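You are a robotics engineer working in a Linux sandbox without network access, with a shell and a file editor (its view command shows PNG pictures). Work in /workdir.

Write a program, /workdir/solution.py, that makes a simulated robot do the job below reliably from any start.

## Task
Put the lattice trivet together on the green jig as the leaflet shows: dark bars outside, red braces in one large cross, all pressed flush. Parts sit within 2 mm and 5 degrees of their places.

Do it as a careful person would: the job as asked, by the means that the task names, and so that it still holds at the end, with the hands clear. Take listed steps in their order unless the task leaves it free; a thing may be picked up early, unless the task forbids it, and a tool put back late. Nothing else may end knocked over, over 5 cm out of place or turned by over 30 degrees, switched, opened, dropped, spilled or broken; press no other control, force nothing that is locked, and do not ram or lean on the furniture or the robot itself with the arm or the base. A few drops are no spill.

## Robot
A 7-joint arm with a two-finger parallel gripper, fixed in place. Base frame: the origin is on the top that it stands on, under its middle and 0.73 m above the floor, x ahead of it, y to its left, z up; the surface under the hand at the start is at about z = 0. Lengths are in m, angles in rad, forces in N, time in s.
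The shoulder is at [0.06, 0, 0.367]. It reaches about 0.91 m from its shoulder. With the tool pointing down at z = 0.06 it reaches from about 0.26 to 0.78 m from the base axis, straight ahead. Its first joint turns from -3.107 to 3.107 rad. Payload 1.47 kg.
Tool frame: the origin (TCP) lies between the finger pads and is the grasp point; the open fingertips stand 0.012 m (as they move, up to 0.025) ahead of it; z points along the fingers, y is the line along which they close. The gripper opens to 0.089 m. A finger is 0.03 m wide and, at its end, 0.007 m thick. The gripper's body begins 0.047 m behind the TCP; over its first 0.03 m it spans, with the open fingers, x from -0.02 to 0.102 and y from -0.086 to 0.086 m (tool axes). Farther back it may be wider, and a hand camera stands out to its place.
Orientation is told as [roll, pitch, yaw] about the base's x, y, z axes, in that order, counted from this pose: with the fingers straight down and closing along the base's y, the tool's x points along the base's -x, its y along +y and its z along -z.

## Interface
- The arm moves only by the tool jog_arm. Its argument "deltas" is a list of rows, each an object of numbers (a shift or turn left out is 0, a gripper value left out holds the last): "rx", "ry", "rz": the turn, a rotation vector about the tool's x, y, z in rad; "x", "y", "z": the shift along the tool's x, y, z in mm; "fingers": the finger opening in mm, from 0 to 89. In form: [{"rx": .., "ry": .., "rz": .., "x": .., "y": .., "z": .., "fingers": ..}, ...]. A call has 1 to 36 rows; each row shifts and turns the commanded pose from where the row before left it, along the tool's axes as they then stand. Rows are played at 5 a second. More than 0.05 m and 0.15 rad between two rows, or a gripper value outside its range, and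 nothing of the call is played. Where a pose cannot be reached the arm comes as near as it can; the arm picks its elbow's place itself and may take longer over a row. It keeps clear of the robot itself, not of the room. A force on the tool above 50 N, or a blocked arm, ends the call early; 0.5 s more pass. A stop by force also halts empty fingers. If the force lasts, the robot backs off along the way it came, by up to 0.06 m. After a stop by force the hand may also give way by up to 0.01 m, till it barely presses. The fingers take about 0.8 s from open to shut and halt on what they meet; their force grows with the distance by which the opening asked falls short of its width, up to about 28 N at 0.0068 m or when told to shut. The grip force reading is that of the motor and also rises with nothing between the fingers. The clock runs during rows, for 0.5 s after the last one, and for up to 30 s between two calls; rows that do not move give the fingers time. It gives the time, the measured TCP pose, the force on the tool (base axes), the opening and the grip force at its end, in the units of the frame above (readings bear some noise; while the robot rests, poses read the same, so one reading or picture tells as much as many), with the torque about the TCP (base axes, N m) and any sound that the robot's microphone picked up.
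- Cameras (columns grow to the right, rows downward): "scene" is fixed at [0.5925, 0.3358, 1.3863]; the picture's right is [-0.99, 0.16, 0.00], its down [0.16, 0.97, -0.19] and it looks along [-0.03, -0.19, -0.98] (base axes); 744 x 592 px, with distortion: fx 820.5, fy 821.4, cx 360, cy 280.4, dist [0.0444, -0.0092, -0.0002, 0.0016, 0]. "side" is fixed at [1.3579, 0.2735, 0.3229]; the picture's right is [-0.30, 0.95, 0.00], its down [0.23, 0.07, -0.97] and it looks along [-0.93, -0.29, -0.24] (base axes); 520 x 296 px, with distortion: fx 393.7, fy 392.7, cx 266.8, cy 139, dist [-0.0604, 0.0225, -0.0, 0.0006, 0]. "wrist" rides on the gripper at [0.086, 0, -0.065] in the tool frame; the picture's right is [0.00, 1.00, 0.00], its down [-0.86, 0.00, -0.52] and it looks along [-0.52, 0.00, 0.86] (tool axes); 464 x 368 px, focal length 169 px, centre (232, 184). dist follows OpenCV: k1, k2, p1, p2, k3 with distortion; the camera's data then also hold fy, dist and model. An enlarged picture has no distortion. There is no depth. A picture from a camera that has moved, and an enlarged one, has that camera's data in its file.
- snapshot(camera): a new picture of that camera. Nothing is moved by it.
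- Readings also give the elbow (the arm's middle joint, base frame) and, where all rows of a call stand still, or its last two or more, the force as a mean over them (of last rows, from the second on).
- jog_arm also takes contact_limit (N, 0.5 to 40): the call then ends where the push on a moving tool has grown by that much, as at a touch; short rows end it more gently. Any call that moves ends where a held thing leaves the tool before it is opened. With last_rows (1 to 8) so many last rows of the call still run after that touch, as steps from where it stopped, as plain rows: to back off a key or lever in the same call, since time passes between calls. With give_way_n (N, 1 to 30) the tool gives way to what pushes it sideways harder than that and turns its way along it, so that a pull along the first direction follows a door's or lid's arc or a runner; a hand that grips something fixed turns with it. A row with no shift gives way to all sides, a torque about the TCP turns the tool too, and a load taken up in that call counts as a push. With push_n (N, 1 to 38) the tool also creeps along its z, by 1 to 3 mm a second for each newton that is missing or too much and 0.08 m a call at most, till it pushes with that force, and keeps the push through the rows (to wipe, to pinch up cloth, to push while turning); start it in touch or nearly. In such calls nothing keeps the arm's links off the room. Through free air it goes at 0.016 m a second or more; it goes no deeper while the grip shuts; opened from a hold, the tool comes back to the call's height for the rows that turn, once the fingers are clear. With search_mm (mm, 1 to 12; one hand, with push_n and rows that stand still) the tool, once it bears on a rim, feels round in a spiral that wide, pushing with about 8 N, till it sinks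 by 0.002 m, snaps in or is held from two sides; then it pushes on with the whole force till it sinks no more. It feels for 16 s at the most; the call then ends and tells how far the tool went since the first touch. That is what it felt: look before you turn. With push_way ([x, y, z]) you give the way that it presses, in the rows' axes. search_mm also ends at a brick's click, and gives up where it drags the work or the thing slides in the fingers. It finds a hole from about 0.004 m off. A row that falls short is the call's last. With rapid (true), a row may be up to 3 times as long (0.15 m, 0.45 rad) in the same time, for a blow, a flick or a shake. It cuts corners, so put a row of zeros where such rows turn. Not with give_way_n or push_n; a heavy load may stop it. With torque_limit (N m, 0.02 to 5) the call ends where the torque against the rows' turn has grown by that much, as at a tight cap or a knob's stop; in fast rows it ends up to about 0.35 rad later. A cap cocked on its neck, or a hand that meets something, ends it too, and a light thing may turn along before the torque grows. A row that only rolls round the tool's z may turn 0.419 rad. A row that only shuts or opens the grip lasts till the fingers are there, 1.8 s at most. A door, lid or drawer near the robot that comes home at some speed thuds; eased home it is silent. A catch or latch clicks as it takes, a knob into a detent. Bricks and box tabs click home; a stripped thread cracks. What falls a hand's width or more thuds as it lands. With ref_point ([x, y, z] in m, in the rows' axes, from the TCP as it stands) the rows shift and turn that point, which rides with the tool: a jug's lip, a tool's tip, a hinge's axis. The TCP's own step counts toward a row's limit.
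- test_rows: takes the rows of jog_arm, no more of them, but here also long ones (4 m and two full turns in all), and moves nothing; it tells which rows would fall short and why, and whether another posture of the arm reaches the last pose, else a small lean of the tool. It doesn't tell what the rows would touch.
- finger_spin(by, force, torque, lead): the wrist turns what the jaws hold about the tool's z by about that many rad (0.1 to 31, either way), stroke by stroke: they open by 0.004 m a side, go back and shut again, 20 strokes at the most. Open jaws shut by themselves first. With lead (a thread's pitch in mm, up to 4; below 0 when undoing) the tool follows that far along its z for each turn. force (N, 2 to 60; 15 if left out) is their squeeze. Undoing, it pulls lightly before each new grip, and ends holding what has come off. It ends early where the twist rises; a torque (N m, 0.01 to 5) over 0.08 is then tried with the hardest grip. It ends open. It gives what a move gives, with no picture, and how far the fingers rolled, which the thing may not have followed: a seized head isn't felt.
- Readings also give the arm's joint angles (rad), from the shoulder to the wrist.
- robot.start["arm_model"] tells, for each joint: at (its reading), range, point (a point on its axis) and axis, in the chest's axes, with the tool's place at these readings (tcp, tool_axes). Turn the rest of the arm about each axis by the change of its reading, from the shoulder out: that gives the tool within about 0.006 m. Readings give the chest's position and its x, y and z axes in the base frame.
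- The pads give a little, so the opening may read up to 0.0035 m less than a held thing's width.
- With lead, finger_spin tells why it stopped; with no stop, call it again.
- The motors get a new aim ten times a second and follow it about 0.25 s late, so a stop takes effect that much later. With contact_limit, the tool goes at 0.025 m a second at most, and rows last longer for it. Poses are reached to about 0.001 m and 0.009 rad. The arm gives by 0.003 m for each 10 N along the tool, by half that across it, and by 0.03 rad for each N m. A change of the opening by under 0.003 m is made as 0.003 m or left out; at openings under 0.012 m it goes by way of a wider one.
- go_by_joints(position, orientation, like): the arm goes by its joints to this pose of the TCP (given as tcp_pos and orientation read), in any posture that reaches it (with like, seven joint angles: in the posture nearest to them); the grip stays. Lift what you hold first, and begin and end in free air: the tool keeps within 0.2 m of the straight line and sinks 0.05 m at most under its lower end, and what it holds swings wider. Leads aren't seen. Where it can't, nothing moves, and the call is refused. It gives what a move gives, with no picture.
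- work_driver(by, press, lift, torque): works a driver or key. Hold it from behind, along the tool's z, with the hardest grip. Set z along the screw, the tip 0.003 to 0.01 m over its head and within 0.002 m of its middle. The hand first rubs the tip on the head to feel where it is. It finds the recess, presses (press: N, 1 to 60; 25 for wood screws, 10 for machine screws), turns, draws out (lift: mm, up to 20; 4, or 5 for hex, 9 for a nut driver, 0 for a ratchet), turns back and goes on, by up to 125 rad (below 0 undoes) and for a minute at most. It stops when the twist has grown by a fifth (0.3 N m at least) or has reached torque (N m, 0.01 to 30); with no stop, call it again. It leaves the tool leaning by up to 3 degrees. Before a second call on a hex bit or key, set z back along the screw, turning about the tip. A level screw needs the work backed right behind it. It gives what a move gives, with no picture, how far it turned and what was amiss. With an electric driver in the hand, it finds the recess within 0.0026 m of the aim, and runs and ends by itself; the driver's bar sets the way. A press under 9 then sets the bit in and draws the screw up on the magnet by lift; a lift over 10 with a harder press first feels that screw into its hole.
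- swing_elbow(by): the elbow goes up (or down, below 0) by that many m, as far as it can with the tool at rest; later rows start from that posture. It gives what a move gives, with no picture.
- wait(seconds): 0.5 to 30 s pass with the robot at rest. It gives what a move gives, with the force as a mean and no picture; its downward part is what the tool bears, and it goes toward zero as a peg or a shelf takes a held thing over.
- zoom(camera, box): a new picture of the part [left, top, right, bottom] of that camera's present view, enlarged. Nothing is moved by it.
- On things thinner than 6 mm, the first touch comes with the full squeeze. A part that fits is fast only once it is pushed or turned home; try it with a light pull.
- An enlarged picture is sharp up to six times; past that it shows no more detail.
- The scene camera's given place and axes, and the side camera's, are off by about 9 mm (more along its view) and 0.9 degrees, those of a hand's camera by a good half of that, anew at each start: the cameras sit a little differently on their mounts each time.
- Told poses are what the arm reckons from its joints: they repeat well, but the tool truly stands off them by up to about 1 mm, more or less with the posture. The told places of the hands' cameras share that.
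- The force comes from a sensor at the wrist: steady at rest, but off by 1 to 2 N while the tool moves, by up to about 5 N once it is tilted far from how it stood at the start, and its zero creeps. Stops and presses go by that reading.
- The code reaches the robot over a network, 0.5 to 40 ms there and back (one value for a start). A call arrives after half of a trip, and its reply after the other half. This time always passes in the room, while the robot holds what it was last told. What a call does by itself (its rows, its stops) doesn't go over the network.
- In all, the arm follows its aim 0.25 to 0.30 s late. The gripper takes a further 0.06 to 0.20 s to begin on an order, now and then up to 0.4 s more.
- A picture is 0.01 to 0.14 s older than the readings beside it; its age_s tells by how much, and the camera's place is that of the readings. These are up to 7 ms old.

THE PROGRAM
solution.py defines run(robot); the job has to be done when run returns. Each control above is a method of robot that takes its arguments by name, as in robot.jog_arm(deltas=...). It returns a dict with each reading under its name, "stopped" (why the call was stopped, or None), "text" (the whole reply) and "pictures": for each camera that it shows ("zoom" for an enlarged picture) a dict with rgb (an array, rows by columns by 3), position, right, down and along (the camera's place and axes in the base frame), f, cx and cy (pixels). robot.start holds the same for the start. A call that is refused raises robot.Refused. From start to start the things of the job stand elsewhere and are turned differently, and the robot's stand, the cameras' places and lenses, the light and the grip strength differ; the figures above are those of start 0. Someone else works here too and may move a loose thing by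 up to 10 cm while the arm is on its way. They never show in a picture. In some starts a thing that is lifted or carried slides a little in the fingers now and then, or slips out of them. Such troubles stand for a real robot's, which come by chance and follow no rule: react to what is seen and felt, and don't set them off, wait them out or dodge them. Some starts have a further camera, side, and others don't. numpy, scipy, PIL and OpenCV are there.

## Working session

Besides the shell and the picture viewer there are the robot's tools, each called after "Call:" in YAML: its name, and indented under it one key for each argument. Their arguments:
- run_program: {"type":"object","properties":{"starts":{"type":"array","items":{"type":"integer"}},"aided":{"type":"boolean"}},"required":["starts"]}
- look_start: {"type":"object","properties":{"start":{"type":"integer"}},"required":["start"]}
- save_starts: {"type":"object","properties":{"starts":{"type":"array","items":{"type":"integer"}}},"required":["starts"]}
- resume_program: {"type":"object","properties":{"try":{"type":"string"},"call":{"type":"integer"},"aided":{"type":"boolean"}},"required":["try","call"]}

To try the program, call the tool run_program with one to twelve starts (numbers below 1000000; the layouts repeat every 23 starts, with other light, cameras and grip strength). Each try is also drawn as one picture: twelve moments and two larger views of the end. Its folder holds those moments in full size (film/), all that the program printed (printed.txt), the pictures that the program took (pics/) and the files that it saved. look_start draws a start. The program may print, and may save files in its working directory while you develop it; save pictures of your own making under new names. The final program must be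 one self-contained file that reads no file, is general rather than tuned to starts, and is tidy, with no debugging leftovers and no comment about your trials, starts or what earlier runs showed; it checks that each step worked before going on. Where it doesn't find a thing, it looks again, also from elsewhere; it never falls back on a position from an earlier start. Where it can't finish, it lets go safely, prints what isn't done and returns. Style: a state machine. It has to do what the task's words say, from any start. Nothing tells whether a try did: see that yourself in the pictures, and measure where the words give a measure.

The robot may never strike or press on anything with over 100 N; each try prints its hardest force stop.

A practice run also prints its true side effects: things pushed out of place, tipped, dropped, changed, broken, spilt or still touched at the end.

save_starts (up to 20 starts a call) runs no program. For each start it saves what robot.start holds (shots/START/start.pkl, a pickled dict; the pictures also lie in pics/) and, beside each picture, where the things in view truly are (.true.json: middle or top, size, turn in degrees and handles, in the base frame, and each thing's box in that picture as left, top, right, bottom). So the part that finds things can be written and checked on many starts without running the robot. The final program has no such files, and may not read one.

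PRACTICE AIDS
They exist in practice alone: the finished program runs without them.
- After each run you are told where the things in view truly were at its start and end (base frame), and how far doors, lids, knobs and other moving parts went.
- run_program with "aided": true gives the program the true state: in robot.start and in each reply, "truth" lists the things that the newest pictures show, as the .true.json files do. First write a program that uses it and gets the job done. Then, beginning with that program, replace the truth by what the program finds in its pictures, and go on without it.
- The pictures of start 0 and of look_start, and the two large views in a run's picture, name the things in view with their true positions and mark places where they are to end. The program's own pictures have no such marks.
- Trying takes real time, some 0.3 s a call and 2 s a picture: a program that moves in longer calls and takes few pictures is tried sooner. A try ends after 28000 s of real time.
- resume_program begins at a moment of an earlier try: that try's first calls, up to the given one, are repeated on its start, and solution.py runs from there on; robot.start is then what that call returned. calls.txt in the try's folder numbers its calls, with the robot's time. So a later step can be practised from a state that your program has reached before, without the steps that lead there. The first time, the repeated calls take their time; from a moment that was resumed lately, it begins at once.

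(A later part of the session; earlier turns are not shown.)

```bash
cd /workdir && ls && wc -l src/* && cat src/1_*.py src/2_*.py
```

```text
C0.pkl
base.py
build.py
cal.pkl
cal0.py
cal1.py
cal2.py
colours.pkl
dev_a.py
dev_b.py
dev_c.py
dev_common.py
dev_d.py
ed.py
geo.py
lg.sh
lib.py
mont.py
pics
runs
shots
show.py
sm.py
solution.py
src
src_bak3
start0
t.py
t10.py
t11.py
t2.py
t3.py
t4.py
t5.py
t6.py
t7.py
t8.py
t9.py
tail_cycle.py
tail_drop.py
tail_roll.py
  259 src/1_geometry.py
  364 src/2_vision.py
  171 src/3_arm.py
  289 src/4_bench.py
  279 src/5_hand.py
  143 src/6_fit.py
  197 src/7_job.py
 1702 total
"""Put the lattice trivet together on the green jig, in the order of the leaflet.

Lengths are in mm and poses are 4x4 matrices in the base frame. A part's frame
lies at its middle, with x along it and z toward its notches. The jig's frame
lies on the middle of its plate, with x along the lower bars.
"""
import re
from contextlib import suppress
from dataclasses import dataclass
from functools import cached_property, lru_cache
from itertools import islice, product

import cv2
import numpy as np
from scipy.ndimage import gaussian_filter1d
from scipy.spatial.transform import Rotation

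PITCH = 52.0
LINES = PITCH * np.array([-1.5, -0.5, 0.5, 1.5])
HEIGHT = 16.0
PLATE = np.array([240.0, 220.0, 12.0])
LEAFLET_WIDTH, LEAFLET_LENGTH, LEAFLET_SLOPE = 425.0, 305.0, np.radians(60)
SHOULDER = np.array([60.0, 0.0, 367.0])
DOWN = np.diag([1.0, -1.0, -1.0, 1.0])
HALF_TURN = np.diag([-1.0, -1.0, 1.0, 1.0])


# ---------------------------------------------------------------- geometry

def frame(xyz=(0, 0, 0), turn=(0, 0, 0)):
    pose = np.eye(4)
    pose[:3, :3] = Rotation.from_rotvec(turn).as_matrix()
    pose[:3, 3] = xyz
    return pose


def level(x, y, z, heading):
    return frame((x, y, z), (0, 0, heading))


def shifted(pose, by):
    return frame(by) @ pose


def inverse(pose):
    return np.linalg.inv(pose)


def apply(pose, points):
    return np.asarray(points, float) @ pose[:3, :3].T + pose[:3, 3]


def turn_of(pose):
    return Rotation.from_matrix(pose[:3, :3]).as_rotvec()


def heading_of(pose):
    return np.arctan2(pose[1, 0], pose[0, 0])


def wrap(angle):
    return (angle + np.pi) % (2 * np.pi) - np.pi


def norm(vectors):
    return np.linalg.norm(vectors, axis=-1)


def prism(outline, low, high, axis):
    """The two caps of a convex outline that is drawn out along an axis."""
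    outline = np.array(outline, float)
    return np.array([np.insert(outline, axis, end, axis=1) for end in (low, high)])


def box(x0, x1, y0, y1, z0, z1):
    return prism([(x0, y0), (x1, y0), (x1, y1), (x0, y1)], z0, z1, 2)


def tooth(a, b, base, top, chamfer):
    return [(a, base), (b, base), (b, top - chamfer), (b - chamfer, top),
            (a + chamfer, top), (a, top - chamfer)]


def between_slots(end, slot):
    marks = [-end] + [line + side * slot / 2 for line in LINES for side in (-1, 1)] + [end]
    return zip(marks[::2], marks[1::2])


class Shape:
    """A union of convex solids, with points strung along their edges."""

    def __init__(self, solids, spacing=3.0, rounding=0.0):
        self.solids, self.rounding = solids, rounding
        self.corners = np.concatenate([solid.reshape(-1, 3) for solid in solids])
        self.size = np.ptp(self.corners, axis=0)
        faces, points, tangents = [], [], []
        for solid in solids:
            ahead = np.roll(solid, -1, axis=1)
            cap = np.cross(solid[0, 1] - solid[0, 0], solid[0, 2] - solid[0, 0])
            normals = np.vstack([np.cross(ahead[0] - solid[0], solid[1] - solid[0]), cap, cap])
            spots = np.vstack([solid[0], solid[:, 0]])
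            outward = np.sign(((spots - solid.mean((0, 1))) * normals).sum(1))
            normals *= (outward / norm(normals))[:, None]
            faces.append(np.c_[normals, (normals * spots).sum(1)])
            for a, b in zip(np.vstack([*solid, solid[0]]), np.vstack([*ahead, solid[1]])):
                count = int(norm(b - a) / spacing + 0.1)
                points += [a + (b - a) * (i + 0.5) / count for i in range(count)]
                tangents += [(b - a) / norm(b - a)] * count
        most = max(map(len, faces))
        self.faces = np.array([np.pad(f, ((0, most - len(f)), (0, 0)), 'edge') for f in faces])
        self.points, self.tangents = np.array(points), np.array(tangents)
        self.skin = np.vstack([self.points, self.corners])

    def cast(self, origin, rays):
        """How far each ray runs till it meets the shape, and the normal there."""
        slope = np.tensordot(rays, self.faces[..., :3], (1, 2))
        slope[np.abs(slope) < 1e-12] = 1e-12
        run = (self.faces[..., 3] - self.faces[..., :3] @ origin) / slope
        entering = np.where(slope < 0, run, -np.inf)
        enter, leave = entering.max(2), np.where(slope > 0, run, np.inf).min(2)
        enter[(enter > leave) | (enter < 0)] = np.inf
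        index, solid = np.arange(len(rays)), enter.argmin(1)
        return enter[index, solid], self.faces[solid, entering[index, solid].argmax(1), :3]

    def distance(self, points):
        """How far outside the shape each point lies at least; negative inside."""
        return (np.tensordot(points, self.faces[..., :3], (1, 2)) - self.faces[..., 3]).max(2).min(1)


def bar_shape():
    teeth = [box(a, b, -6, 6, 0, 8) for a, b in between_slots(98, 12.7)]
    return Shape([box(-98, 98, -6, 6, -8, 0)] + teeth, rounding=0.8)


def brace_shape(notched):
    outline = [(22.8, -5), (27.75, 0), (22.8, 5), (-22.8, 5), (-27.75, 0), (-22.8, -5)]
    if not notched:
        return Shape([prism(outline, -8, 8, 2)], 2.0, 0.8)
    half = np.array(outline[:3] + [(5.3, 5), (5.3, -5)])
    return Shape([prism(outline, -8, 0, 2), prism(half, 0, 8, 2), prism(-half, 0, 8, 2)], 2.0, 0.8)


def jig_shape():
    x, y = PLATE[:2] / 2 - 0.6
    solids = [box(-x, x, -y, y, -PLATE[2], 0)]
    for side in (-1, 1):
        rail = np.array([(98.25, 0), (108.3, 0), (108.3, 6), (99.75, 6), (98.25, 4.5)]) * (side, 1)
        solids.append(prism(rail, -94.05, 94.05, 1))
        solids += [prism(tooth(a, b, 0, 6, 1.5), side * 87.2, side * 97.9, 0)
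                   for a, b in between_slots(94.05, 12.5)]
    return Shape(solids)


def leaflet_shape():
    """The leaflet on its stand; the frame lies on its front edge, with y toward the back."""
    back, top = LEAFLET_LENGTH * np.cos(LEAFLET_SLOPE), LEAFLET_LENGTH * np.sin(LEAFLET_SLOPE)
    wedge = [(-6, 0), (back + 40, 0), (back + 40, top + 15), (back - 20, top + 15)]
    return Shape([prism(wedge, -LEAFLET_WIDTH / 2 - 8, LEAFLET_WIDTH / 2 + 8, 0)], 20)


def tip_length(opening):
    """How far the fingertips stand ahead of the TCP; the fingers swing on 55 mm links."""
    return np.sqrt(55.0 ** 2 - (opening / 2 - 8.9) ** 2) - 30.0


@lru_cache(maxsize=None)
def finger_shape(opening, margin=0.0):
    gap, tip = opening / 2, tip_length(opening)
    solids = []
    for side in (-1, 1):
        for thick, end in ((7, tip), (13, tip - 14)):
            solids.append(box(-15 - margin, 15 + margin, side * (gap - margin / 2),
                              side * (gap + thick + margin), tip - 42, end + margin))
    return Shape(solids, 4.0)


@lru_cache(maxsize=None)
def palm_shape(opening):
    """Knuckles, body, camera and wrist, in the tool frame."""
    gap, tip = opening / 2, tip_length(opening)
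    bulge = 57 + 0.33 * opening
    knuckle = np.array([(gap, tip - 40), (gap + 19, tip - 40), (bulge, -54), (bulge, -62), (52, -85), (gap / 2, -85)])
    return Shape([prism(knuckle, -17, 17, 0), prism(knuckle * (-1, 1), -17, 17, 0),
                  prism([(-24, -52), (24, -52), (40, -150), (-40, -150)], -54, 54, 1),
                  box(-62, -36, -22, 22, -135, -90), box(-50, 50, -50, 50, -290, -150)], 12.0)


BAR, PLAIN_BRACE, NOTCHED_BRACE = bar_shape(), brace_shape(False), brace_shape(True)
JIG, LEAFLET = jig_shape(), leaflet_shape()
CAMERA = Shape([box(68, 104, -14, 14, -84, -46)], 12.0)
BEHIND_LEAFLET = Shape([box(-900, 900, 200, 400, 0, 900)], 400)
STAND = Shape([box(-170, 132, -125, 235, 60, 102), box(-10, 126, -66, 66, 0, 440)], 50)


@dataclass(eq=False)
class Body:
    shape: Shape
    pose: np.ndarray
    colour: str = 'other'
    known: bool = False

    @property
    def place(self):
        return self.pose[:3, 3]

    @property
    def corners(self):
        return apply(self.pose, self.shape.corners)

    @property
    def flat(self):
        """The frame at its middle that has x along it and y level."""
        return level(*self.place, heading_of(self.pose)) @ frame(turn=(0, -np.arcsin(self.pose[2, 0]), 0))

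    @property
    def extent(self):
        """Its length, breadth and height as it lies."""
        return np.ptp(apply(inverse(self.flat), self.corners), axis=0)

    def distance(self, points):
        return self.shape.distance(apply(inverse(self.pose), points))

    def at(self, pose):
        return Body(self.shape, pose, self.colour, self.known)


def cast(bodies, origin, rays):
    """For each ray: the distance to the first body, the normal there and that body's index."""
    runs, normals, hit = np.full(len(rays), 1e6), np.zeros((len(rays), 3)), np.full(len(rays), -1)
    for index, body in enumerate(bodies):
        axes = body.pose[:3, :3]
        run, normal = body.shape.cast((origin - body.place) @ axes, rays @ axes)
        nearer = run < runs
        runs[nearer], normals[nearer], hit[nearer] = run[nearer], normal[nearer] @ axes.T, index
    return runs, normals, hit


def hand_at(pose, opening):
    return [Body(finger_shape(opening), pose), Body(palm_shape(opening), pose), Body(CAMERA, pose)]


def clearance(movers, obstacles, enough=20.0):
    """The least distance between two groups of bodies, as far as it is under `enough`."""
    least = enough
    boxes = [(corners.min(0), corners.max(0)) for corners in (body.corners for body in obstacles)]
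    for mover in movers:
        corners = mover.corners
        low, high = corners.min(0), corners.max(0)
        for obstacle, (other_low, other_high) in zip(obstacles, boxes):
            if max((low - other_high).max(), (other_low - high).max()) < least:
                for a, b in ((mover, obstacle), (obstacle, mover)):
                    least = min(least, a.distance(apply(b.pose, b.shape.skin)).min())
    return least


def lowest(bodies):
    return min(body.corners[:, 2].min() for body in bodies)


# ---------------------------------------------------------------- vision

SWELL, CREASE = 0.05, 0.25
BARE = ('table', 'green')
TABLE_TINT = np.exp([-0.135, 0.0, 0.135])
RED_KEY, GREEN_KEY = np.array([1.0, -1.0, 0.0]), np.array([0.0, 1.0, -1.0])


def told_camera_pose(picture):
    pose = np.eye(4)
    axes = np.c_[picture['right'], picture['down'], picture['along']]
    pose[:3, :3] = Rotation.from_matrix(axes).as_matrix()
    pose[:3, 3] = 1000 * np.asarray(picture['position'])
    return pose


def white_balance(rgb):
    """Gains that give the blue table top its usual tint."""
    pixels = cv2.blur(rgb.astype(np.float32), (5, 5)).reshape(-1, 3) + 4
    pixels = pixels[pixels[:, 1] > 50]
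    blueness = np.log(pixels[:, 2] / pixels[:, 0]) + np.log(pixels[:, 2] / pixels[:, 1])
    table = np.median(pixels[blueness > np.percentile(blueness, 95) - 0.12], axis=0)
    return TABLE_TINT * table[1] / table


class View:
    """A picture with its camera; `carrier` is the pose that the camera is mounted on."""

    def __init__(self, picture, gains, carrier, mount, hand=()):
        self.raw, self.gains = picture['rgb'], gains
        self.f = picture['f']
        self.centre = np.array([picture['cx'], picture['cy']]) - 0.5
        self.size = np.array(self.raw.shape[1::-1])
        self.carrier, self.mount, self.hand = carrier, mount, list(hand)

    @cached_property
    def rgb(self):
        return (self.raw * self.gains).astype(np.float32)

    @property
    def pose(self):
        return self.carrier @ self.mount

    @property
    def eye(self):
        return self.pose[:3, 3]

    def project(self, points):
        local = apply(inverse(self.pose), points)
        return self.centre + self.f * local[..., :2] / np.maximum(local[..., 2:], 1)

    def rays(self, pixels):
        rays = np.c_[(pixels - self.centre) / self.f, np.ones(len(pixels))] @ self.pose[:3, :3].T
        return rays / norm(rays)[:, None]

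    def holds(self, points, border=4):
        pixels = self.project(points)
        return ((pixels > border) & (pixels < self.size - border)).all(-1)

    def sees(self, points, hidden=()):
        return self.holds(points) & (cast(self.hand + list(hidden), self.eye, points - self.eye)[0] > 1)

    def cover(self, bodies):
        """The pixels that the bodies take up."""
        mask = np.zeros(self.size[::-1], np.uint8)
        for body in bodies:
            for solid in body.shape.solids:
                corners = apply(body.pose, solid.reshape(-1, 3))
                corners = corners[(corners - self.eye) @ self.pose[:3, 2] > 10]
                if len(corners) > 2:
                    hull = cv2.convexHull(np.round(16 * self.project(corners)).astype(np.int32))
                    cv2.fillConvexPoly(mask, hull, 1, shift=4)
        return mask > 0

    @cached_property
    def masks(self):
        """The pixels of each colour, by the logarithms of red and blue over green."""
        rgb = cv2.GaussianBlur(self.rgb, (0, 0), 0.9) + 3
        r, b = np.log(rgb[..., 0] / rgb[..., 1]), np.log(rgb[..., 2] / rgb[..., 1])
        blue = (r < -0.03) & (b > 0.03)
        bright = rgb[..., 1] / (np.median(rgb[blue, 1]) if blue.mean() > 0.02 else 105.0)
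        green = (r + 0.4 * b < -0.15) & (b < -0.03) & (bright > 0.2)
        red = (r > 0.33) & (r + 0.55 * b > 0.29)
        shaded = (bright < 0.65) & (b > -0.18)
        return {'green': green, 'red': red,
                'table': (r + 0.4 * b < -0.03) & (r < 0.01) & ((b > 0.03) | shaded) & (bright > 0.22) & ~green,
                'white': (np.abs(r - 0.02) < 0.08) & (np.abs(b + 0.02) < 0.09) & (bright > 0.7),
                'light': (b < -0.18) & (r > 0) & (r + 0.4 * b < 0.065) & (bright > 0.3),
                'dark': (r > 0.05) & (r + 0.6 * b > 0.025) & ~red & (bright < 1.25) & (rgb[..., 0] > 18)}

    def from_above(self, mask, grid, hidden=()):
        """A mask of this picture, read off at the points of a grid."""
        if hidden:
            mask = mask & ~cv2.dilate(self.cover(hidden).astype(np.uint8), np.ones((3, 3))).astype(bool)
        pixels = self.project(grid).astype(np.float32)
        return cv2.remap(mask.astype(np.float32), pixels, None, cv2.INTER_LINEAR) > 0.5


def share(views, points, colours, hidden=()):
    """Of the points that are in view, the share that shows one of the colours; nan if few are."""
    seen, shown = np.zeros((2, len(points)), bool)
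    for view in views:
        here = view.sees(points, hidden)
        columns, rows = np.round(view.project(points[here])).astype(int).T
        shown[here] |= np.any([view.masks[colour][rows, columns] for colour in colours], axis=0)
        seen |= here
    return shown[seen].mean() if seen.mean() > 0.3 else np.nan


def ground_grid(middle, reach, step, z):
    steps = np.arange(-reach, reach, step)
    x, y = np.meshgrid(middle[0] + steps, middle[1] + steps)
    return np.dstack([x, y, np.full_like(x, z)])


def best_rectangle(points, length, width, cell, headings):
    """The rectangle that holds most points: its middle, its heading and the count."""
    best = (None, None, -1)
    for heading in headings:
        axes = level(0, 0, 0, heading)[:2, :2]
        local = points @ axes
        low = local.min(0) - cell
        cells = np.round((local - low) / cell).astype(int)
        counts = np.zeros(cells.max(0) + 2, np.float32)
        np.add.at(counts, tuple(cells.T), 1)
        window = (int(width / cell) | 1, int(length / cell) | 1)
        sums = cv2.boxFilter(counts, -1, window, normalize=False, borderType=cv2.BORDER_CONSTANT)
        sums = cv2.GaussianBlur(sums, (0, 0), 1.5)
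        if sums.max() > best[2]:
            peak = np.array(np.unravel_index(sums.argmax(), sums.shape))
            best = (axes @ (low + cell * peak), heading, sums.max())
    return best


def find_parts(views, colour, middle, reach, z, furniture, hidden):
    """Rough poses of the bars or braces of one colour that lie about a place."""
    cell = 1.5
    length = (PLAIN_BRACE if colour == 'red' else BAR).size[0]
    grid = ground_grid(middle, reach, cell, z)
    mask = np.any([v.from_above(v.masks[colour], grid, v.hand + furniture + hidden) for v in views], axis=0)
    mask = cv2.morphologyEx(mask.astype(np.uint8), cv2.MORPH_OPEN, np.ones((3, 3)))
    count, labels = cv2.connectedComponents(cv2.dilate(mask, np.ones((11, 11))))
    least, found = 5.5 * length / cell ** 2, []
    for label in range(1, count):
        points = grid[(labels == label) & (mask > 0)][:, :2]
        while least < len(points) < 25 * least:
            place, heading, filled = best_rectangle(points, length, 14, cell, np.radians(np.arange(0, 180, 2)))
            along, across = np.abs((points - place) @ level(0, 0, 0, heading)[:2, :2]).T
            own = (along < length / 2 + 12) & (across < 13)
            if filled < least:
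                break
            (x, y), sides, angle = cv2.minAreaRect(points[own].astype(np.float32))
            pose = level(x, y, z, np.radians(angle + 90 * (sides[1] > sides[0])))
            beside = np.array(list(product(np.linspace(-0.5, 0.5, 7) * length, range(16, 41, 6), [0])))
            bare = [share(views, apply(pose, side * beside), BARE, furniture) for side in (-1, 1)]
            if max(sides) > 0.6 * length and not np.less(bare, 0.25).any() and np.greater(bare, 0.4).any():
                found.append(pose)
            points = points[~own]
    return found


def find_jig(view, z):
    """The jig's rough pose, from the largest green patch of its size."""
    grid = ground_grid(SHOULDER, 1000, 2.5, z)
    mask = view.from_above(view.masks['green'], grid, view.hand).astype(np.uint8)
    count, labels = cv2.connectedComponents(cv2.morphologyEx(mask, cv2.MORPH_OPEN, np.ones((5, 5))))
    for label in sorted(range(1, count), key=lambda k: -(labels == k).sum()):
        (x, y), sides, angle = cv2.minAreaRect(grid[labels == label][:, :2].astype(np.float32))
        if np.all(np.abs(np.sort(sides) - np.sort(PLATE[:2])) < 25):
            return level(x, y, z, np.radians(angle + 90 * (sides[1] > sides[0])))
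    return None


def find_leaflet(views, jig, z):
    """The leaflet's pose, from the line beside the jig where the table gives way to white paper."""
    cell = 2.5
    grid = ground_grid(jig.place, 560, cell, z)
    paper, table = (np.any([v.from_above(v.masks[colour], grid, v.hand) for v in views], axis=0)
                    for colour in ('white', 'table'))
    paper &= ~table
    best = (0, None)
    for side, skew in product((0, np.pi), np.radians(np.arange(-14, 14.1, 1))):
        base = level(*jig.place[:2], z, heading_of(jig.pose) + side + skew)
        x, y = np.meshgrid(np.arange(-400, 400, cell), np.arange(110, 400, cell))
        spots = (apply(base, np.dstack([x, y, 0 * x])) - grid[0, 0])[..., :2].astype(np.float32) / cell
        white, blue = (cv2.blur(cv2.remap(m.astype(np.float32), spots, None, cv2.INTER_LINEAR), (1, 3))
                       for m in (paper, table))
        edge = cv2.blur(white[4:] * blue[:-4], (int(LEAFLET_WIDTH / cell), 1), borderType=cv2.BORDER_CONSTANT)
        row, column = np.unravel_index(edge.argmax(), edge.shape)
        if edge.max() > best[0]:
            best = (edge.max(), base @ frame((x[0, column], y[row + 2, 0], 0)))
    return Body(LEAFLET, best[1]) if best[0] > 0.55 else None


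def trace_edges(view, body, others, reach, outline_only):
    """Look across each visible edge of a body for steps in the picture.

    Gives the edge points, the directions in which they are measured, the side on which the body
    lies (0 at a crease), and for each point the three clearest steps: their offsets and strengths.
    """
    eye, bodies = view.eye, [body] + others + view.hand
    points = apply(body.pose, body.shape.points)
    tangents = body.shape.tangents @ body.pose[:3, :3].T
    across = np.cross(points - eye, tangents)
    keep = view.holds(points, 5 - 4 * reach * outline_only) & (norm(across) > 0.3 * norm(points - eye))
    points, tangents, across = points[keep], tangents[keep], across[keep] / norm(across[keep])[:, None]
    if len(points) == 0:
        return None
    depth = norm(points - eye)
    (run_a, normal_a, hit_a), (run_b, normal_b, hit_b) = (
        cast(bodies, eye, (points + side * across - eye) / depth[:, None]) for side in (0.03, -0.03))
    bare = np.array([other.colour in ('green', 'other') for other in others], bool)
    bare = np.r_[False, bare, np.zeros(len(view.hand), bool), True]
    outline = ((hit_a == 0) & bare[hit_b]) | ((hit_b == 0) & bare[hit_a])
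    inward = np.where(hit_a != hit_b, np.where(hit_a == 0, 1, -1), np.sign(run_b - run_a) * (np.abs(run_a - run_b) > 2))
    crease = (normal_a * normal_b).sum(1) < 0.95
    keep = (np.abs(np.minimum(run_a, run_b) - depth) < 0.3) & (outline if outline_only else crease | (inward != 0))
    if not keep.any():
        return None
    points, tangents, across, outline, inward = (a[keep] for a in (points, tangents, across, outline, inward))
    cut = body.shape.rounding * np.minimum(np.abs(across @ body.pose[:3, :3]).sum(1) - 1, 0.41)
    points = points + across * (inward * cut)[:, None]

    pixel = np.median(depth[keep]) / view.f
    count = int(np.ceil(reach / pixel)) + 3
    offsets = pixel * np.arange(-count, count + 1)
    spots = (points[:, None, None] + tangents[:, None, None] * np.linspace(-1, 1, 5)[:, None, None]
             + across[:, None, None] * offsets[:, None])
    pixels = view.project(spots).astype(np.float32).reshape(len(points), -1, 2)
    strips = cv2.remap(view.rgb, pixels, None, cv2.INTER_LINEAR, borderMode=cv2.BORDER_REPLICATE)
    slope = gaussian_filter1d(strips.reshape(len(points), 5, -1, 3).mean(1), 1.0, axis=1, order=1)
    key = GREEN_KEY if body.colour == 'green' else RED_KEY
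    strength = np.where(outline[:, None], inward[:, None] * (slope @ key), 0.5 * norm(slope))

    before, here, after = strength[:, 1:-3], strength[:, 2:-2], strength[:, 3:-1]
    peaks = np.where((here >= before) & (here > after) & (here > 0.9), here, 0)
    exact = offsets[2:-2] + 0.5 * pixel * (before - after) / np.minimum(before - 2 * here + after, -1e-6)
    order = np.argsort(-peaks, axis=1)[:, :3]
    return points, across, inward, np.take_along_axis(exact, order, 1), np.take_along_axis(peaks, order, 1)


def twist_rows(pose, points, directions):
    """How points move along their directions when a pose shifts and turns about its own axes."""
    directions = directions @ pose[:3, :3]
    return np.c_[directions, np.cross(apply(inverse(pose), points), directions)]


def fit(views, bodies, others, spread, reaches, mount_spread=None):
    """Move the bodies as one till their edges lie on those in the pictures.

    `spread` tells how far their pose may be off, as shifts and turns about the axes
    of the first; `reaches` how far to search in each pass. With `mount_spread` the
    camera's mount is fitted too. Gives the share of edge points that found an edge.
    """
    prior = 1 / np.maximum(np.r_[spread, mount_spread or np.zeros(6), SWELL], 1e-5) ** 2
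    total, support = np.zeros(13), 0.0
    for reach in reaches:
        rows, offsets, strengths = [], [], []
        for view, body in product(views, bodies):
            traced = trace_edges(view, body, [b for b in bodies if b is not body] + others, reach, reach > 1.3)
            if traced:
                points, across, inward, offset, strength = traced
                rows.append(np.c_[twist_rows(bodies[0].pose, points, across),
                                  -twist_rows(view.pose, points, across), inward])
                offsets.append(offset)
                strengths.append(strength)
        if sum(map(len, rows)) < 12:
            return 0.0
        rows, offsets, strengths = np.vstack(rows), np.vstack(offsets), np.vstack(strengths)
        index, change, total[12] = np.arange(len(rows)), np.zeros(13), 0.0
        trust = np.where(rows[:, 12], 1.0, CREASE) * min(1, 60 / len(rows)) / 0.15 ** 2
        for width in reach * np.array([0.8, 0.6, 0.45, 0.35, 0.25, 0.2]):
            misses = offsets - (rows @ change)[:, None]
            choice = (np.sqrt(strengths) / (1 + (misses / width) ** 2)).argmax(1)
            miss, seen = misses[index, choice], strengths[index, choice] > 0
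            weight = trust * seen / (1 + (miss / width) ** 2) ** 2
            change += np.linalg.solve((rows.T * weight) @ rows + np.diag(prior),
                                      rows.T @ (weight * miss) - prior * (total + change))
        support = np.mean(seen & (np.abs(miss) < max(0.45, reach / 3)))
        total += change
        motion = bodies[0].pose @ frame(change[:3], change[3:6]) @ inverse(bodies[0].pose)
        for body in bodies:
            body.pose = motion @ body.pose
        for view in views:
            view.mount = view.mount @ frame(change[6:9], change[9:12])
    return support


def mismatch(views, body, others):
    """The area about a body where its colour and its outline disagree, as a share of its own."""
    wrong = area = 0.0
    for view in views:
        own, scale = view.cover([body]), norm(body.place - view.eye) / view.f
        near = cv2.dilate(own.astype(np.uint8), np.ones((2 * int(2.5 / scale) + 1,) * 2)) > 0
        free, coloured = ~view.cover(view.hand), view.masks[body.colour]
        in_front = [other for other in others if other.colour != 'green' and other.place[2] > body.place[2] - 5]
        missing = own & ~coloured & (view.masks['table'] | view.masks['green'] | ~view.cover(in_front))
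        spare = near & ~own & coloured & ~view.cover([other for other in others if other.colour == body.colour])
        differs = ((missing | spare) & free).astype(np.uint8)
        wrong += cv2.morphologyEx(differs, cv2.MORPH_OPEN, np.ones((3, 3))).sum() * scale ** 2
        area += (own & free).sum() * scale ** 2
    return wrong / area if area > 60 else 1.0


def lying_spread(pose, shift, turn):
    """A spread for `fit` that lets a part slide and turn on what it lies on."""
    upright = np.abs(pose[2, :3])
    return np.r_[shift * (1 - upright) + 0.5 * upright, 0.003 * (1 - upright) + turn * upright]


def readings(views, rough, others, ground=None):
    """Each shape and side up that a part may have, fitted to the views and rated; the best first.

    Without a `ground` to lie on, the part may be propped up on other things.
    """
    kinds = [(BAR, k) for k in range(4)]
    if rough.colour == 'red':
        kinds = [(PLAIN_BRACE, 0), (PLAIN_BRACE, 1)] + [(NOTCHED_BRACE, k) for k in range(4)]
    rated = []
    for shape, quarters in kinds:
        pose = rough.flat @ frame(turn=(quarters * np.pi / 2, 0, 0))
        if ground is None:
            spread = (8, 5, 5, 0.2, 10 / shape.size[0], 10 / shape.size[0])
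        else:
            pose[2, 3] = ground + shape.size[2 - quarters % 2] / 2
            spread = lying_spread(pose, 8, 0.1)
        part = Body(shape, pose, rough.colour)
        support = fit(views, [part], others, spread, (8, 5, 3, 1.5, 1, 0.8))
        rated.append((mismatch(views, part, others) + 0.15 * (1 - support), part))
    print('    id', part.colour, part.place.round(1), np.array([r[0] for r in rated]))  # DEV
    return sorted(rated, key=lambda entry: entry[0])


def identify(views, rough, others, ground):
    """Tell a lying part's shape and which side is up. Gives the fitted part, or None if it is unclear."""
    (best, part), (second, _) = readings(views, rough, others, ground)[:2]
    part.known = True
    return part if best < 0.13 and second - best > 0.018 else None


def find_stray(views, rough, others, ground):
    """A part that may lie on other things, from the space that shows its colour from all sides."""
    cell, length = 2.5, rough.shape.size[0]
    grid = np.vstack([ground_grid(rough.place, 200, cell, ground + z) for z in np.arange(2, 58, cell)])
    alike = [other for other in others if other.colour == rough.colour]
    coloured = np.all([view.from_above(view.masks[rough.colour], grid) for view in views], axis=0)
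    unexplained = np.sum([view.from_above(view.masks[rough.colour], grid, alike) for view in views], axis=0)
    points = grid[coloured & (unexplained >= 2)]
    least = 0.2 * rough.shape.size.prod() / cell ** 3
    print('    stray', len(points), least)  # DEV
    if len(points) < least:
        return None
    place, heading, _ = best_rectangle(points[:, :2], length, 14, cell, np.radians(np.arange(0, 180, 3)))
    base = level(*place, 0, heading)
    along, across, z = apply(inverse(base), points).T
    own = (np.abs(along) < length / 2 + 8) & (np.abs(across) < 11)
    if own.sum() < least or np.ptp(along[own]) < 0.6 * length:
        return None
    middle = np.percentile(along[own], (2, 98)).mean()
    (yaw, rise), (aside, height) = np.polyfit(along[own] - middle, np.c_[across, z][own], 1)
    pose = base @ level(middle, aside, height, np.arctan(yaw)) @ frame(turn=(0, -np.arctan(rise), 0))
    wrong, part = readings(views, rough.at(pose), others)[0]
    print('    stray at', pose[:3, 3], rise, part.place, part.pose[2, :3], wrong)  # DEV
    return part if wrong < 0.5 else None
```

```bash
cd /workdir && cat src/3_*.py src/4_*.py
```

```text
# ---------------------------------------------------------------- the arm

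ROLL_LIMIT = 2.55
EASY_STRETCH, FULL_STRETCH = 640.0, 648.0
EMPTY = 4.0


class Setback(Exception):
    """A step has not worked."""


def polar(pose):
    """A tool pose as radius, azimuth, height, roll of the wrist and two angles of lean."""
    x, y = pose[:2, 3] - SHOULDER[:2]
    azimuth = np.arctan2(y, x)
    local = level(0, 0, 0, -azimuth) @ pose
    lean = np.cross((0, 0, -1), local[:3, 2])
    lean *= np.arccos(np.clip(-local[2, 2], -1, 1)) / max(norm(lean), 1e-9)
    return np.array([np.hypot(x, y), azimuth, pose[2, 3], heading_of(frame(turn=-lean) @ local), *lean[:2]])


def from_polar(radius, azimuth, z, roll=0.0, lean_x=0.0, lean_y=0.0):
    turned = level(*SHOULDER[:2], 0, azimuth)
    return turned @ frame((radius, 0, z), (lean_x, lean_y, 0)) @ level(0, 0, 0, roll) @ DOWN


def in_reach(pose, stretch=EASY_STRETCH):
    """Whether the wrist's roll and its distance from the shoulder allow a tool pose."""
    axis = pose[:3, 2]
    outward = (pose[:3, 3] - SHOULDER) * (1, 1, 0)
    outward -= axis * (outward @ axis)
    wrist = pose[:3, 3] - 247 * axis - 76 * outward / norm(outward)
    return abs(polar(pose)[3]) < ROLL_LIMIT and 124 < norm(wrist - SHOULDER) < stretch


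def straight(start, end, step):
    """Poses on the straight way between two, a row apart."""
    turn = turn_of(inverse(start) @ end)
    count = int(np.ceil(max(norm(end[:3, 3] - start[:3, 3]) / step, norm(turn) / 0.14, 1e-9)))
    return [shifted(start @ frame(turn=t * turn), t * (end[:3, 3] - start[:3, 3]))
            for t in np.arange(1, count + 1) / count]


def rows_along(start, path):
    steps = [inverse(a) @ b for a, b in zip([start] + path, path)]
    return [dict(zip(('x', 'y', 'z', 'rx', 'ry', 'rz'), map(float, np.r_[step[:3, 3], turn_of(step)])))
            for step in steps]


class Arm:
    """The robot's controls in mm and poses; `aim` is the commanded pose and `pose` the measured one."""

    def __init__(self, robot):
        self.robot = robot
        self.read(robot.start)
        self.aim, self.opening = self.pose, self.width
        self.gripping, self.last_grip = False, self.pose
        self.told_mount = inverse(self.pose) @ told_camera_pose(robot.start['pictures']['wrist'])
        self.mount, self.scene_error = self.told_mount, np.eye(4)
        self.first_pictures = robot.start['pictures']
        self.gains = {name: white_balance(picture['rgb']) for name, picture in self.first_pictures.items()}

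    def read(self, reply):
        self.pose = frame(1000 * np.asarray(reply['tcp_pos']))
        self.pose[:3, :3] = Rotation.from_euler('xyz', reply['orientation']).as_matrix() * (-1, 1, -1)
        self.force = np.asarray(reply.get('mean force', reply['wrist_force']), float)
        self.moment = np.asarray(reply['moment'], float)
        self.width = 1000 * reply['width']
        self.joints = np.asarray(reply['joint angles'])
        self.stopped = reply['stopped']

    @property
    def twisted(self):
        """Whether the elbow has swung aside or the wrist has turned over."""
        return max(abs(self.joints[2]), abs(self.joints[4])) > 0.9 or self.joints[5] < 0

    def move(self, *poses, step=40.0, opening=None, rest=2, **limits):
        """Go through the poses on straight lines; tells whether the way was gone to its end."""
        path = [self.aim]
        for pose in poses:
            path += straight(path[-1], pose, step)
        path = path[1:] + path[-1:] * rest
        self.opening = self.opening if opening is None else opening
        for first in range(0, len(path), 36):
            part = path[first:first + 36]
            rows = [dict(row, fingers=float(self.opening)) for row in rows_along(self.aim, part)]
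            before = self.pose
            self.read(self.robot.jog_arm(deltas=rows, **limits))
            gripped, self.gripping = self.gripping, self.opening == 0 and self.width > EMPTY
            if gripped and self.opening == 0 and not self.gripping:
                self.aim, self.last_grip = self.pose, self.pose if self.stopped else before
                raise Setback('the part has slipped out of the fingers')
            if self.stopped:
                fine = [p for a, b in zip([self.aim] + part, part) for p in straight(a, b, 0.5)]
                self.aim = min(fine, key=lambda pose: self.gap(pose))
                if self.gap(self.aim) > 4:
                    self.aim = self.pose
                return False
            self.aim = part[-1]
        return True

    def gap(self, pose):
        off = inverse(self.pose) @ pose
        return norm(off[:3, 3]) + 100 * norm(turn_of(off))

    def travel(self, *poses, **options):
        """A move through free air that has to arrive."""
        arrived = self.move(*poses, **options)
        gap = self.gap(self.aim)
        if gap > 2:
            self.aim = self.pose
        if not arrived or gap > 10:
            raise Setback(f'the arm did not arrive ({self.stopped})')

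    def settle(self, pose):
        """Correct the pose finely. The motors ignore small steps, so the way leads over a detour."""
        aim = pose @ inverse(self.pose) @ self.aim
        self.travel(shifted(aim, (0, 0, 4)) @ frame(turn=(0.03, 0, 0)), aim, step=2.0)

    def set_fingers(self, opening):
        self.move(opening=opening, rest=4)

    def try_out(self, path):
        """Whether the arm can follow a whole path, and whether it gets to the last pose."""
        marks = [path[i] for i in np.unique(np.linspace(0, len(path) - 1, 34).round().astype(int))]
        try:
            verdict = self.robot.test_rows(deltas=rows_along(self.aim, marks))['text'].split('(')[0]
        except self.robot.Refused:
            return False, True
        fine = 'fall short' not in verdict
        return fine, fine or str(len(marks)) not in re.findall(r'\d+', verdict)

    def straighten(self, pose):
        """Go to a pose high in the air with the elbow upright."""
        _, azimuth, _, roll, _, _ = polar(pose)
        orientation = Rotation.from_matrix(pose[:3, :3] * (-1, 1, -1)).as_euler('xyz')
        try:
            self.read(self.robot.go_by_joints(position=list(pose[:3, 3] / 1000), orientation=list(orientation),
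                                              like=[azimuth, -0.3, 0, 1.7, 0, 1.0, -roll]))
        except self.robot.Refused as refusal:
            raise Setback(f'the arm cannot change its posture ({refusal})')
        self.aim = pose if self.gap(pose) < 3 else self.pose

    def lens(self, camera, pose=None):
        """A camera's whole view, without a new picture."""
        return self.view(camera, self.first_pictures[camera], self.pose if pose is None else pose)

    def view(self, camera, picture, pose):
        if camera == 'scene':
            return View(picture, self.gains[camera], self.scene_error, told_camera_pose(picture))
        width = round(self.width)
        hand = [Body(finger_shape(width, 1.5), pose), Body(palm_shape(width), pose)]
        return View(picture, self.gains[camera], pose, self.mount, hand)

    def look(self, camera, points=None, border=12.0):
        """A picture that is enlarged about the points, with a border in mm."""
        lens = self.lens(camera)
        middle, size = lens.size / 2, lens.size
        if points is not None:
            pixels = np.clip(lens.project(points), 0, lens.size)
            extent = np.ptp(pixels, axis=0) + 2 * border * lens.f / norm(points - lens.eye).min()
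            size = lens.size * np.clip((extent / lens.size).max(), 1 / 6, 1)
            middle = np.clip((pixels.min(0) + pixels.max(0)) / 2, size / 2, lens.size - size / 2)
        corners = np.clip(np.r_[middle - size / 2, middle + size / 2], 0, np.tile(lens.size, 2))
        picture = self.robot.zoom(camera=camera, box=[float(c) for c in corners])['pictures']['zoom']
        if camera == 'wrist':
            self.pose = self.pose.copy()
            self.pose[:3, :3] = (told_camera_pose(picture) @ inverse(self.told_mount))[:3, :3]
        return self.view(camera, picture, self.pose)


# ---------------------------------------------------------------- what is on the bench

COLOURS = ('dark', 'light', 'red')
TRAVEL_OPENING = 24.0
HIGH = 350.0


def square(middle, reach, z=0.0):
    return np.array([(middle[0] + x, middle[1] + y, z) for x in (-reach, reach) for y in (-reach, reach)])


def section(body, start, end):
    """The corners of a body's box between two places along it."""
    _, width, height = body.shape.size / 2
    return apply(body.pose, box(start, end, -width, width, -height, height).reshape(-1, 3))


def sweep(stops, step):
    """Poses a row apart on a way that runs through polar stops."""
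    path = []
    for a, b in zip(stops, stops[1:]):
        change = b - a
        length = norm(change[:3] * (1, max(a[0], b[0]), 1))
        count = int(np.ceil(max(length / step, (abs(change[1] + change[3]) + norm(change[4:])) / 0.13) - 1e-6))
        path += [from_polar(*(a + change * (i + 1) / count)) for i in range(count)]
    return path


class Bench:
    """Finds the jig, the leaflet and the parts, and moves the hand among them."""

    def __init__(self, arm):
        self.arm = arm
        self.jig = None
        self.furniture = [Body(STAND, np.eye(4))]
        self.loose, self.placed = [], []
        self.scene_views, self.stray_eyes = [], []
        self.parkings = 0

    @property
    def ground(self):
        return self.jig.place[2] - PLATE[2]

    def solids(self, without=None):
        return [body for body in [self.jig] + self.placed + self.loose if body is not without]

    def obstacles(self, without=None):
        return self.solids(without) + self.furniture

    def over_jig(self, z, roll=0.0, back=0.0):
        radius, azimuth = polar(self.jig.pose @ DOWN)[:2]
        return from_polar(radius, azimuth, z, roll) @ frame((-back, 0, 0))

    def route(self, goal, held=None, then=()):
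        """A free way to a pose, as low as the things on the bench allow; `held` is in the tool frame."""
        opening = max(round(self.arm.width), TRAVEL_OPENING)

        def movers(pose):
            return hand_at(pose, opening) + ([held.at(pose @ held.pose)] if held else [])

        def is_free(pose):
            return in_reach(pose, FULL_STRETCH) and clearance(movers(pose), self.furniture) > 5

        if not is_free(goal):
            return None
        tops = [self.jig.place[2] + HEIGHT] + [part.corners[:, 2].max() for part in self.loose]
        floor = max(tops) + (9 if held else 13)
        start, end, hub = polar(self.arm.aim), polar(goal), polar(self.over_jig(0))
        for height in (0, 120, 190, 270, HIGH):
            a, b = start.copy(), end.copy()
            a[2] = max(height, a[2] + max(0, floor - lowest(movers(self.arm.aim))))
            b[2] = max(height, b[2] + max(0, floor - lowest(movers(goal))))
            over = [np.r_[hub[:2], max(a[2], b[2]), roll, 0, 0] for roll in (a[3], b[3])]
            for stops in ([], [np.r_[b[:3], a[3], b[4:]]], [np.r_[a[:3], b[3], a[4:]]], over):
                stops = [a, *stops, b]
                across = sweep(stops, 16 if held else 40)
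                if all(is_free(pose) and lowest(movers(pose)) > floor - 3 for pose in across):
                    up, down = sweep([start, a], 16), sweep([b, end], 16)
                    path = up + up[-1:] + across + across[-1:] * bool(down) + down + [goal]
                    follows, arrives = self.arm.try_out(path + list(then))
                    if follows or not arrives:
                        return path if follows else None
        return None

    def go(self, goal, held=None):
        path = self.route(goal, held)
        if path is None:
            raise Setback('there is no free way')
        self.arm.travel(*path, step=45.0)

    def untwist(self, held=None):
        """Bring a twisted arm back to its plain posture, high over the bench."""
        if not self.arm.twisted:
            return
        azimuth = polar(self.over_jig(0))[1]
        plain = from_polar(360, azimuth, HIGH)
        for pose in (plain, from_polar(360, azimuth, HIGH, polar(self.arm.aim)[3]), from_polar(440, azimuth, 250)):
            path = self.route(pose, held)
            if path:
                self.arm.travel(*path, step=45.0)
                break
        else:
            self.arm.move(shifted(self.arm.aim, (0, 0, HIGH - self.arm.aim[2, 3])))
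        if self.arm.twisted:
            self.arm.straighten(plain)

    def find_jig_from_afar(self):
        arm = self.arm
        radius, azimuth, _, roll, _, _ = polar(arm.pose)
        arm.travel(from_polar(radius, azimuth, HIGH, roll))
        for swing in (0.0, 0.5, -0.5, 1.0):
            if swing:
                arm.straighten(from_polar(330, azimuth + swing, HIGH))
            self.scene_views = [arm.look('scene')]
            pose = find_jig(self.scene_views[0], PLATE[2])
            if pose is not None:
                self.jig = Body(JIG, pose, 'green')
                return
        raise Setback('the jig is not in sight')

    def measure_jig(self):
        """Feel the jig's height, then fit its pose and the hand camera's mount to views from all round."""
        arm = self.arm
        arm.straighten(self.over_jig(HIGH, back=40))
        arm.travel(self.over_jig(200, back=40), opening=TRAVEL_OPENING)
        view = arm.look('wrist')
        view.gains = arm.gains['wrist'] = white_balance(view.raw)
        pose = find_jig(view, self.jig.place[2])
        if pose is None:
            raise Setback('the hand camera does not see the jig')
        self.jig.pose = pose
        arm.travel(self.over_jig(PLATE[2] + tip_length(0) + 18), opening=0.0)
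        if arm.move(shifted(arm.aim, (0, 0, -33)), step=1.0, rest=0, contact_limit=4):
            raise Setback('the jig was not felt')
        self.jig.pose[2, 3] = arm.pose[2, 3] - tip_length(0)
        views = []
        for roll, z in ((0.0, 150), (1.5, 120), (-1.5, 120)):
            arm.travel(shifted(arm.aim, (0, 0, 20)), self.over_jig(z, roll, back=20), opening=TRAVEL_OPENING)
            views += [arm.look('wrist', square(apply(self.jig.pose, (x, y, 0)), 40, self.jig.place[2]))
                      for x in (-80, 80) for y in (-70, 70)]
        support = fit(views, [self.jig], [], (10, 10, 0.1, 0.001, 0.001, 0.05), (10, 6, 3, 2, 1.2, 0.8, 0.8),
                      (5, 5, 5, 0.015, 0.015, 0.015))
        print('    jig', support, self.jig.place, turn_of(self.jig.pose), (views[0].mount - arm.told_mount)[:3, 3], turn_of(inverse(arm.told_mount) @ views[0].mount))  # DEV
        if support < 0.4:
            raise Setback('the jig does not match its pictures')
        arm.mount = views[0].mount

    def align_scene_camera(self):
        """Correct the fixed camera by the jig, and find the leaflet in its pictures."""
        arm = self.arm
        radius, azimuth = polar(self.over_jig(0))[:2]
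        arm.travel(self.over_jig(HIGH))
        for swing in (0.7, -0.7):
            arm.travel(*sweep([polar(arm.aim), np.array([300, azimuth + swing, HIGH, 0, 0, 0])], 40), step=45.0)
            self.scene_views.append(arm.look('scene'))
        poses = [pose for pose in (find_jig(view, self.jig.place[2]) for view in self.scene_views) if pose is not None]
        seen = self.jig.at(poses[-1])
        if abs(wrap(heading_of(seen.pose) - heading_of(self.jig.pose))) > np.pi / 2:
            seen.pose = seen.pose @ level(0, 0, 0, np.pi)
        s = fit(self.scene_views, [seen], [], (8, 8, 12, 0.008, 0.008, 0.03), (8, 5, 3, 2, 2))
        print('    scene', s, seen.place - self.jig.place, turn_of(inverse(seen.pose) @ self.jig.pose))  # DEV
        arm.scene_error = self.jig.pose @ inverse(seen.pose) @ arm.scene_error
        for view in self.scene_views:
            view.carrier = arm.scene_error
        leaflet = find_leaflet(self.scene_views, self.jig, self.ground)
        if leaflet is None:
            raise Setback('the leaflet is not in sight')
        self.furniture += [leaflet, Body(BEHIND_LEAFLET, leaflet.pose)]

    def note_parts(self, views, middle, reach):
        """Forget the parts that the views show to be gone and add those that are new."""
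        def is_gone(part):
            half = 0.4 * part.shape.size[0]
            spots = [(x, y, 0) for x in np.linspace(-half, half, 9) for y in range(-10, 11, 4)]
            return share(views, apply(part.flat, spots), BARE) > 0.85

        def is_same(part, pose):
            along, across, _ = np.abs(apply(inverse(part.flat), pose[:3, 3]))
            return along < 0.3 * part.shape.size[0] and across < 11

        self.loose = [part for part in self.loose if not is_gone(part)]
        for colour in COLOURS:
            for pose in find_parts(views, colour, middle, reach, self.ground + HEIGHT / 2, self.furniture[:2], [self.jig]):
                if not any(part.colour == colour and is_same(part, pose) for part in self.loose):
                    self.loose.append(Body(PLAIN_BRACE if colour == 'red' else BAR, pose, colour))

    def survey(self):
        """Move the arm aside, each time to another place, and look over the bench with the fixed camera."""
        radius, azimuth = polar(self.over_jig(0))[:2]
        leaflet_side = np.sign(wrap(polar(self.furniture[1].pose @ DOWN)[1] - azimuth))
        swing = (-0.9, 0.7, -0.4, 0.3)[self.parkings % 4] * leaflet_side
        self.parkings += 1
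        self.go(from_polar(300, np.clip(azimuth + swing, -1.9, 1.9), HIGH))
        self.scene_views = [self.arm.look('scene', square(self.jig.place + (x, y, 0), 250))
                            for x in (-250, 250) for y in (-250, 250)]
        self.note_parts(self.scene_views, self.jig.place, 560)

    def scan(self):
        """Look over the bench with the hand camera, for what the fixed camera misses."""
        azimuth = polar(self.over_jig(0))[1]
        for roll, swing in product((0.0, 2.3), (-0.8, 0.0, 0.8)):
            path = self.route(from_polar(480, azimuth + swing, 300, roll))
            if path:
                self.arm.travel(*path, step=45.0, opening=TRAVEL_OPENING)
                middle = self.arm.pose[:3, 3] * (1, 1, 0)
                views = [self.arm.look('wrist', square(middle + (x, y, 0), 150)) for x in (-140, 140) for y in (-140, 140)]
                self.note_parts(views, middle, 290)

    def side_view(self, part, tried):
        """The way to a pose from which the hand camera sees a part's side."""
        arm, options = self.arm, []
        now, azimuth = polar(arm.aim), polar(part.flat @ DOWN)[1]
        tangent = np.array([np.sin(azimuth), -np.cos(azimuth), 0])
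        for eighths, side, along, lean in product(range(8), (-100, 100, -70, 70), (0, -45, 45), (0, 0.3, 0.6, -0.4)):
            eye = apply(part.flat, (along, side, 150))
            pose = frame(turn=lean * tangent) @ level(0, 0, 0, heading_of(part.pose) + eighths * np.pi / 4) @ DOWN
            pose[:3, 3] = eye - pose[:3, :3] @ arm.mount[:3, 3]
            if in_reach(pose):
                radius, _, _, roll, _, _ = polar(pose)
                cost = (15 * abs(roll - now[3]) + 10 * abs(roll) + 25 * bool(eighths % 4) + 0.3 * abs(along) - abs(side)
                        + 100 * abs(lean) + max(0, 270 - radius) + sum(max(0, 150 - norm(eye - old)) for old in tried))
                options.append((cost, pose))
        points = apply(part.pose, part.shape.points[::3])
        for most_hidden in (0.1, 0.5):
            for _, pose in sorted(options, key=lambda option: option[0]):
                lens = arm.lens('wrist', pose)
                hidden = cast(self.solids(part) + self.furniture[:2], lens.eye, points - lens.eye)[0] < 1
                if lens.sees(points).all() and hidden.mean() < most_hidden:
                    path = self.route(pose)
                    if path:
                        return path
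        raise Setback('a part cannot be seen from the side')

    def close_ups(self, part):
        half = part.shape.size[0] / 2
        ends = [(-half, 0), (0, half)] if part.shape is BAR else [(-half, half)]
        return [self.arm.look('wrist', section(part, *end), 16) for end in ends]

    def inspect(self, part):
        """Look at a part from the side, to tell its shape and pose. False if it is there but stays unclear."""
        tried = []
        while len(tried) < 2:
            self.arm.travel(*self.side_view(part, tried), step=45.0, opening=TRAVEL_OPENING)
            views = self.close_ups(part) + [self.arm.look('wrist', square(part.place, 100))]
            tried.append(views[0].eye)
            self.note_parts(views, part.place, 170)
            if part not in self.loose:
                return True
            for other in self.loose:
                if other is not part and not other.known and 0 < clearance([part], [other], 60) < 60:
                    self.refit(views, other, 8)
            found = identify(views, part, self.solids(part), self.ground)
            if found:
                self.replace(part, found)
                return True
        return False

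    def replace(self, rough, found):
        """List a part in place of its rough sighting, and of any other sighting of it."""
        self.loose = [found] + [part for part in self.loose if part is not rough and (
            part.colour != found.colour or found.distance(part.place[None])[0] > 2)]

    def locate_stray(self, rough):
        """Look from three sides for a part that may lie on other things. Gives it, or None."""
        views = []
        for _ in range(3):
            self.arm.travel(*self.side_view(rough, self.stray_eyes[-4:]), step=45.0, opening=TRAVEL_OPENING)
            views.append(self.arm.look('wrist', rough.corners, 60))
            self.stray_eyes.append(views[-1].eye)
        found = find_stray(views, rough, self.solids(rough), self.ground)
        self.forget(rough)
        if found:
            self.replace(rough, found)
        return found

    def forget(self, part):
        self.loose = [other for other in self.loose if other is not part]

    def refit(self, views, part, reach):
        """Bring a loose part's pose up to date, if the views show it near where it was."""
        moved, others = part.at(part.pose), self.solids(part)
        reaches = [r for r in (8, 5, 3, 1.5, 1, 0.8) if r <= reach]
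        support = fit(views, [moved], others, lying_spread(part.pose, reach, 0.01 * reach), reaches)
        wrong = mismatch(views, moved, others)
        print('    refit', part.colour, round(support, 2), round(wrong, 3), moved.place - part.place)  # DEV
        if support < 0.35 or wrong > 0.2:
            return False
        part.pose = moved.pose
        return True
```

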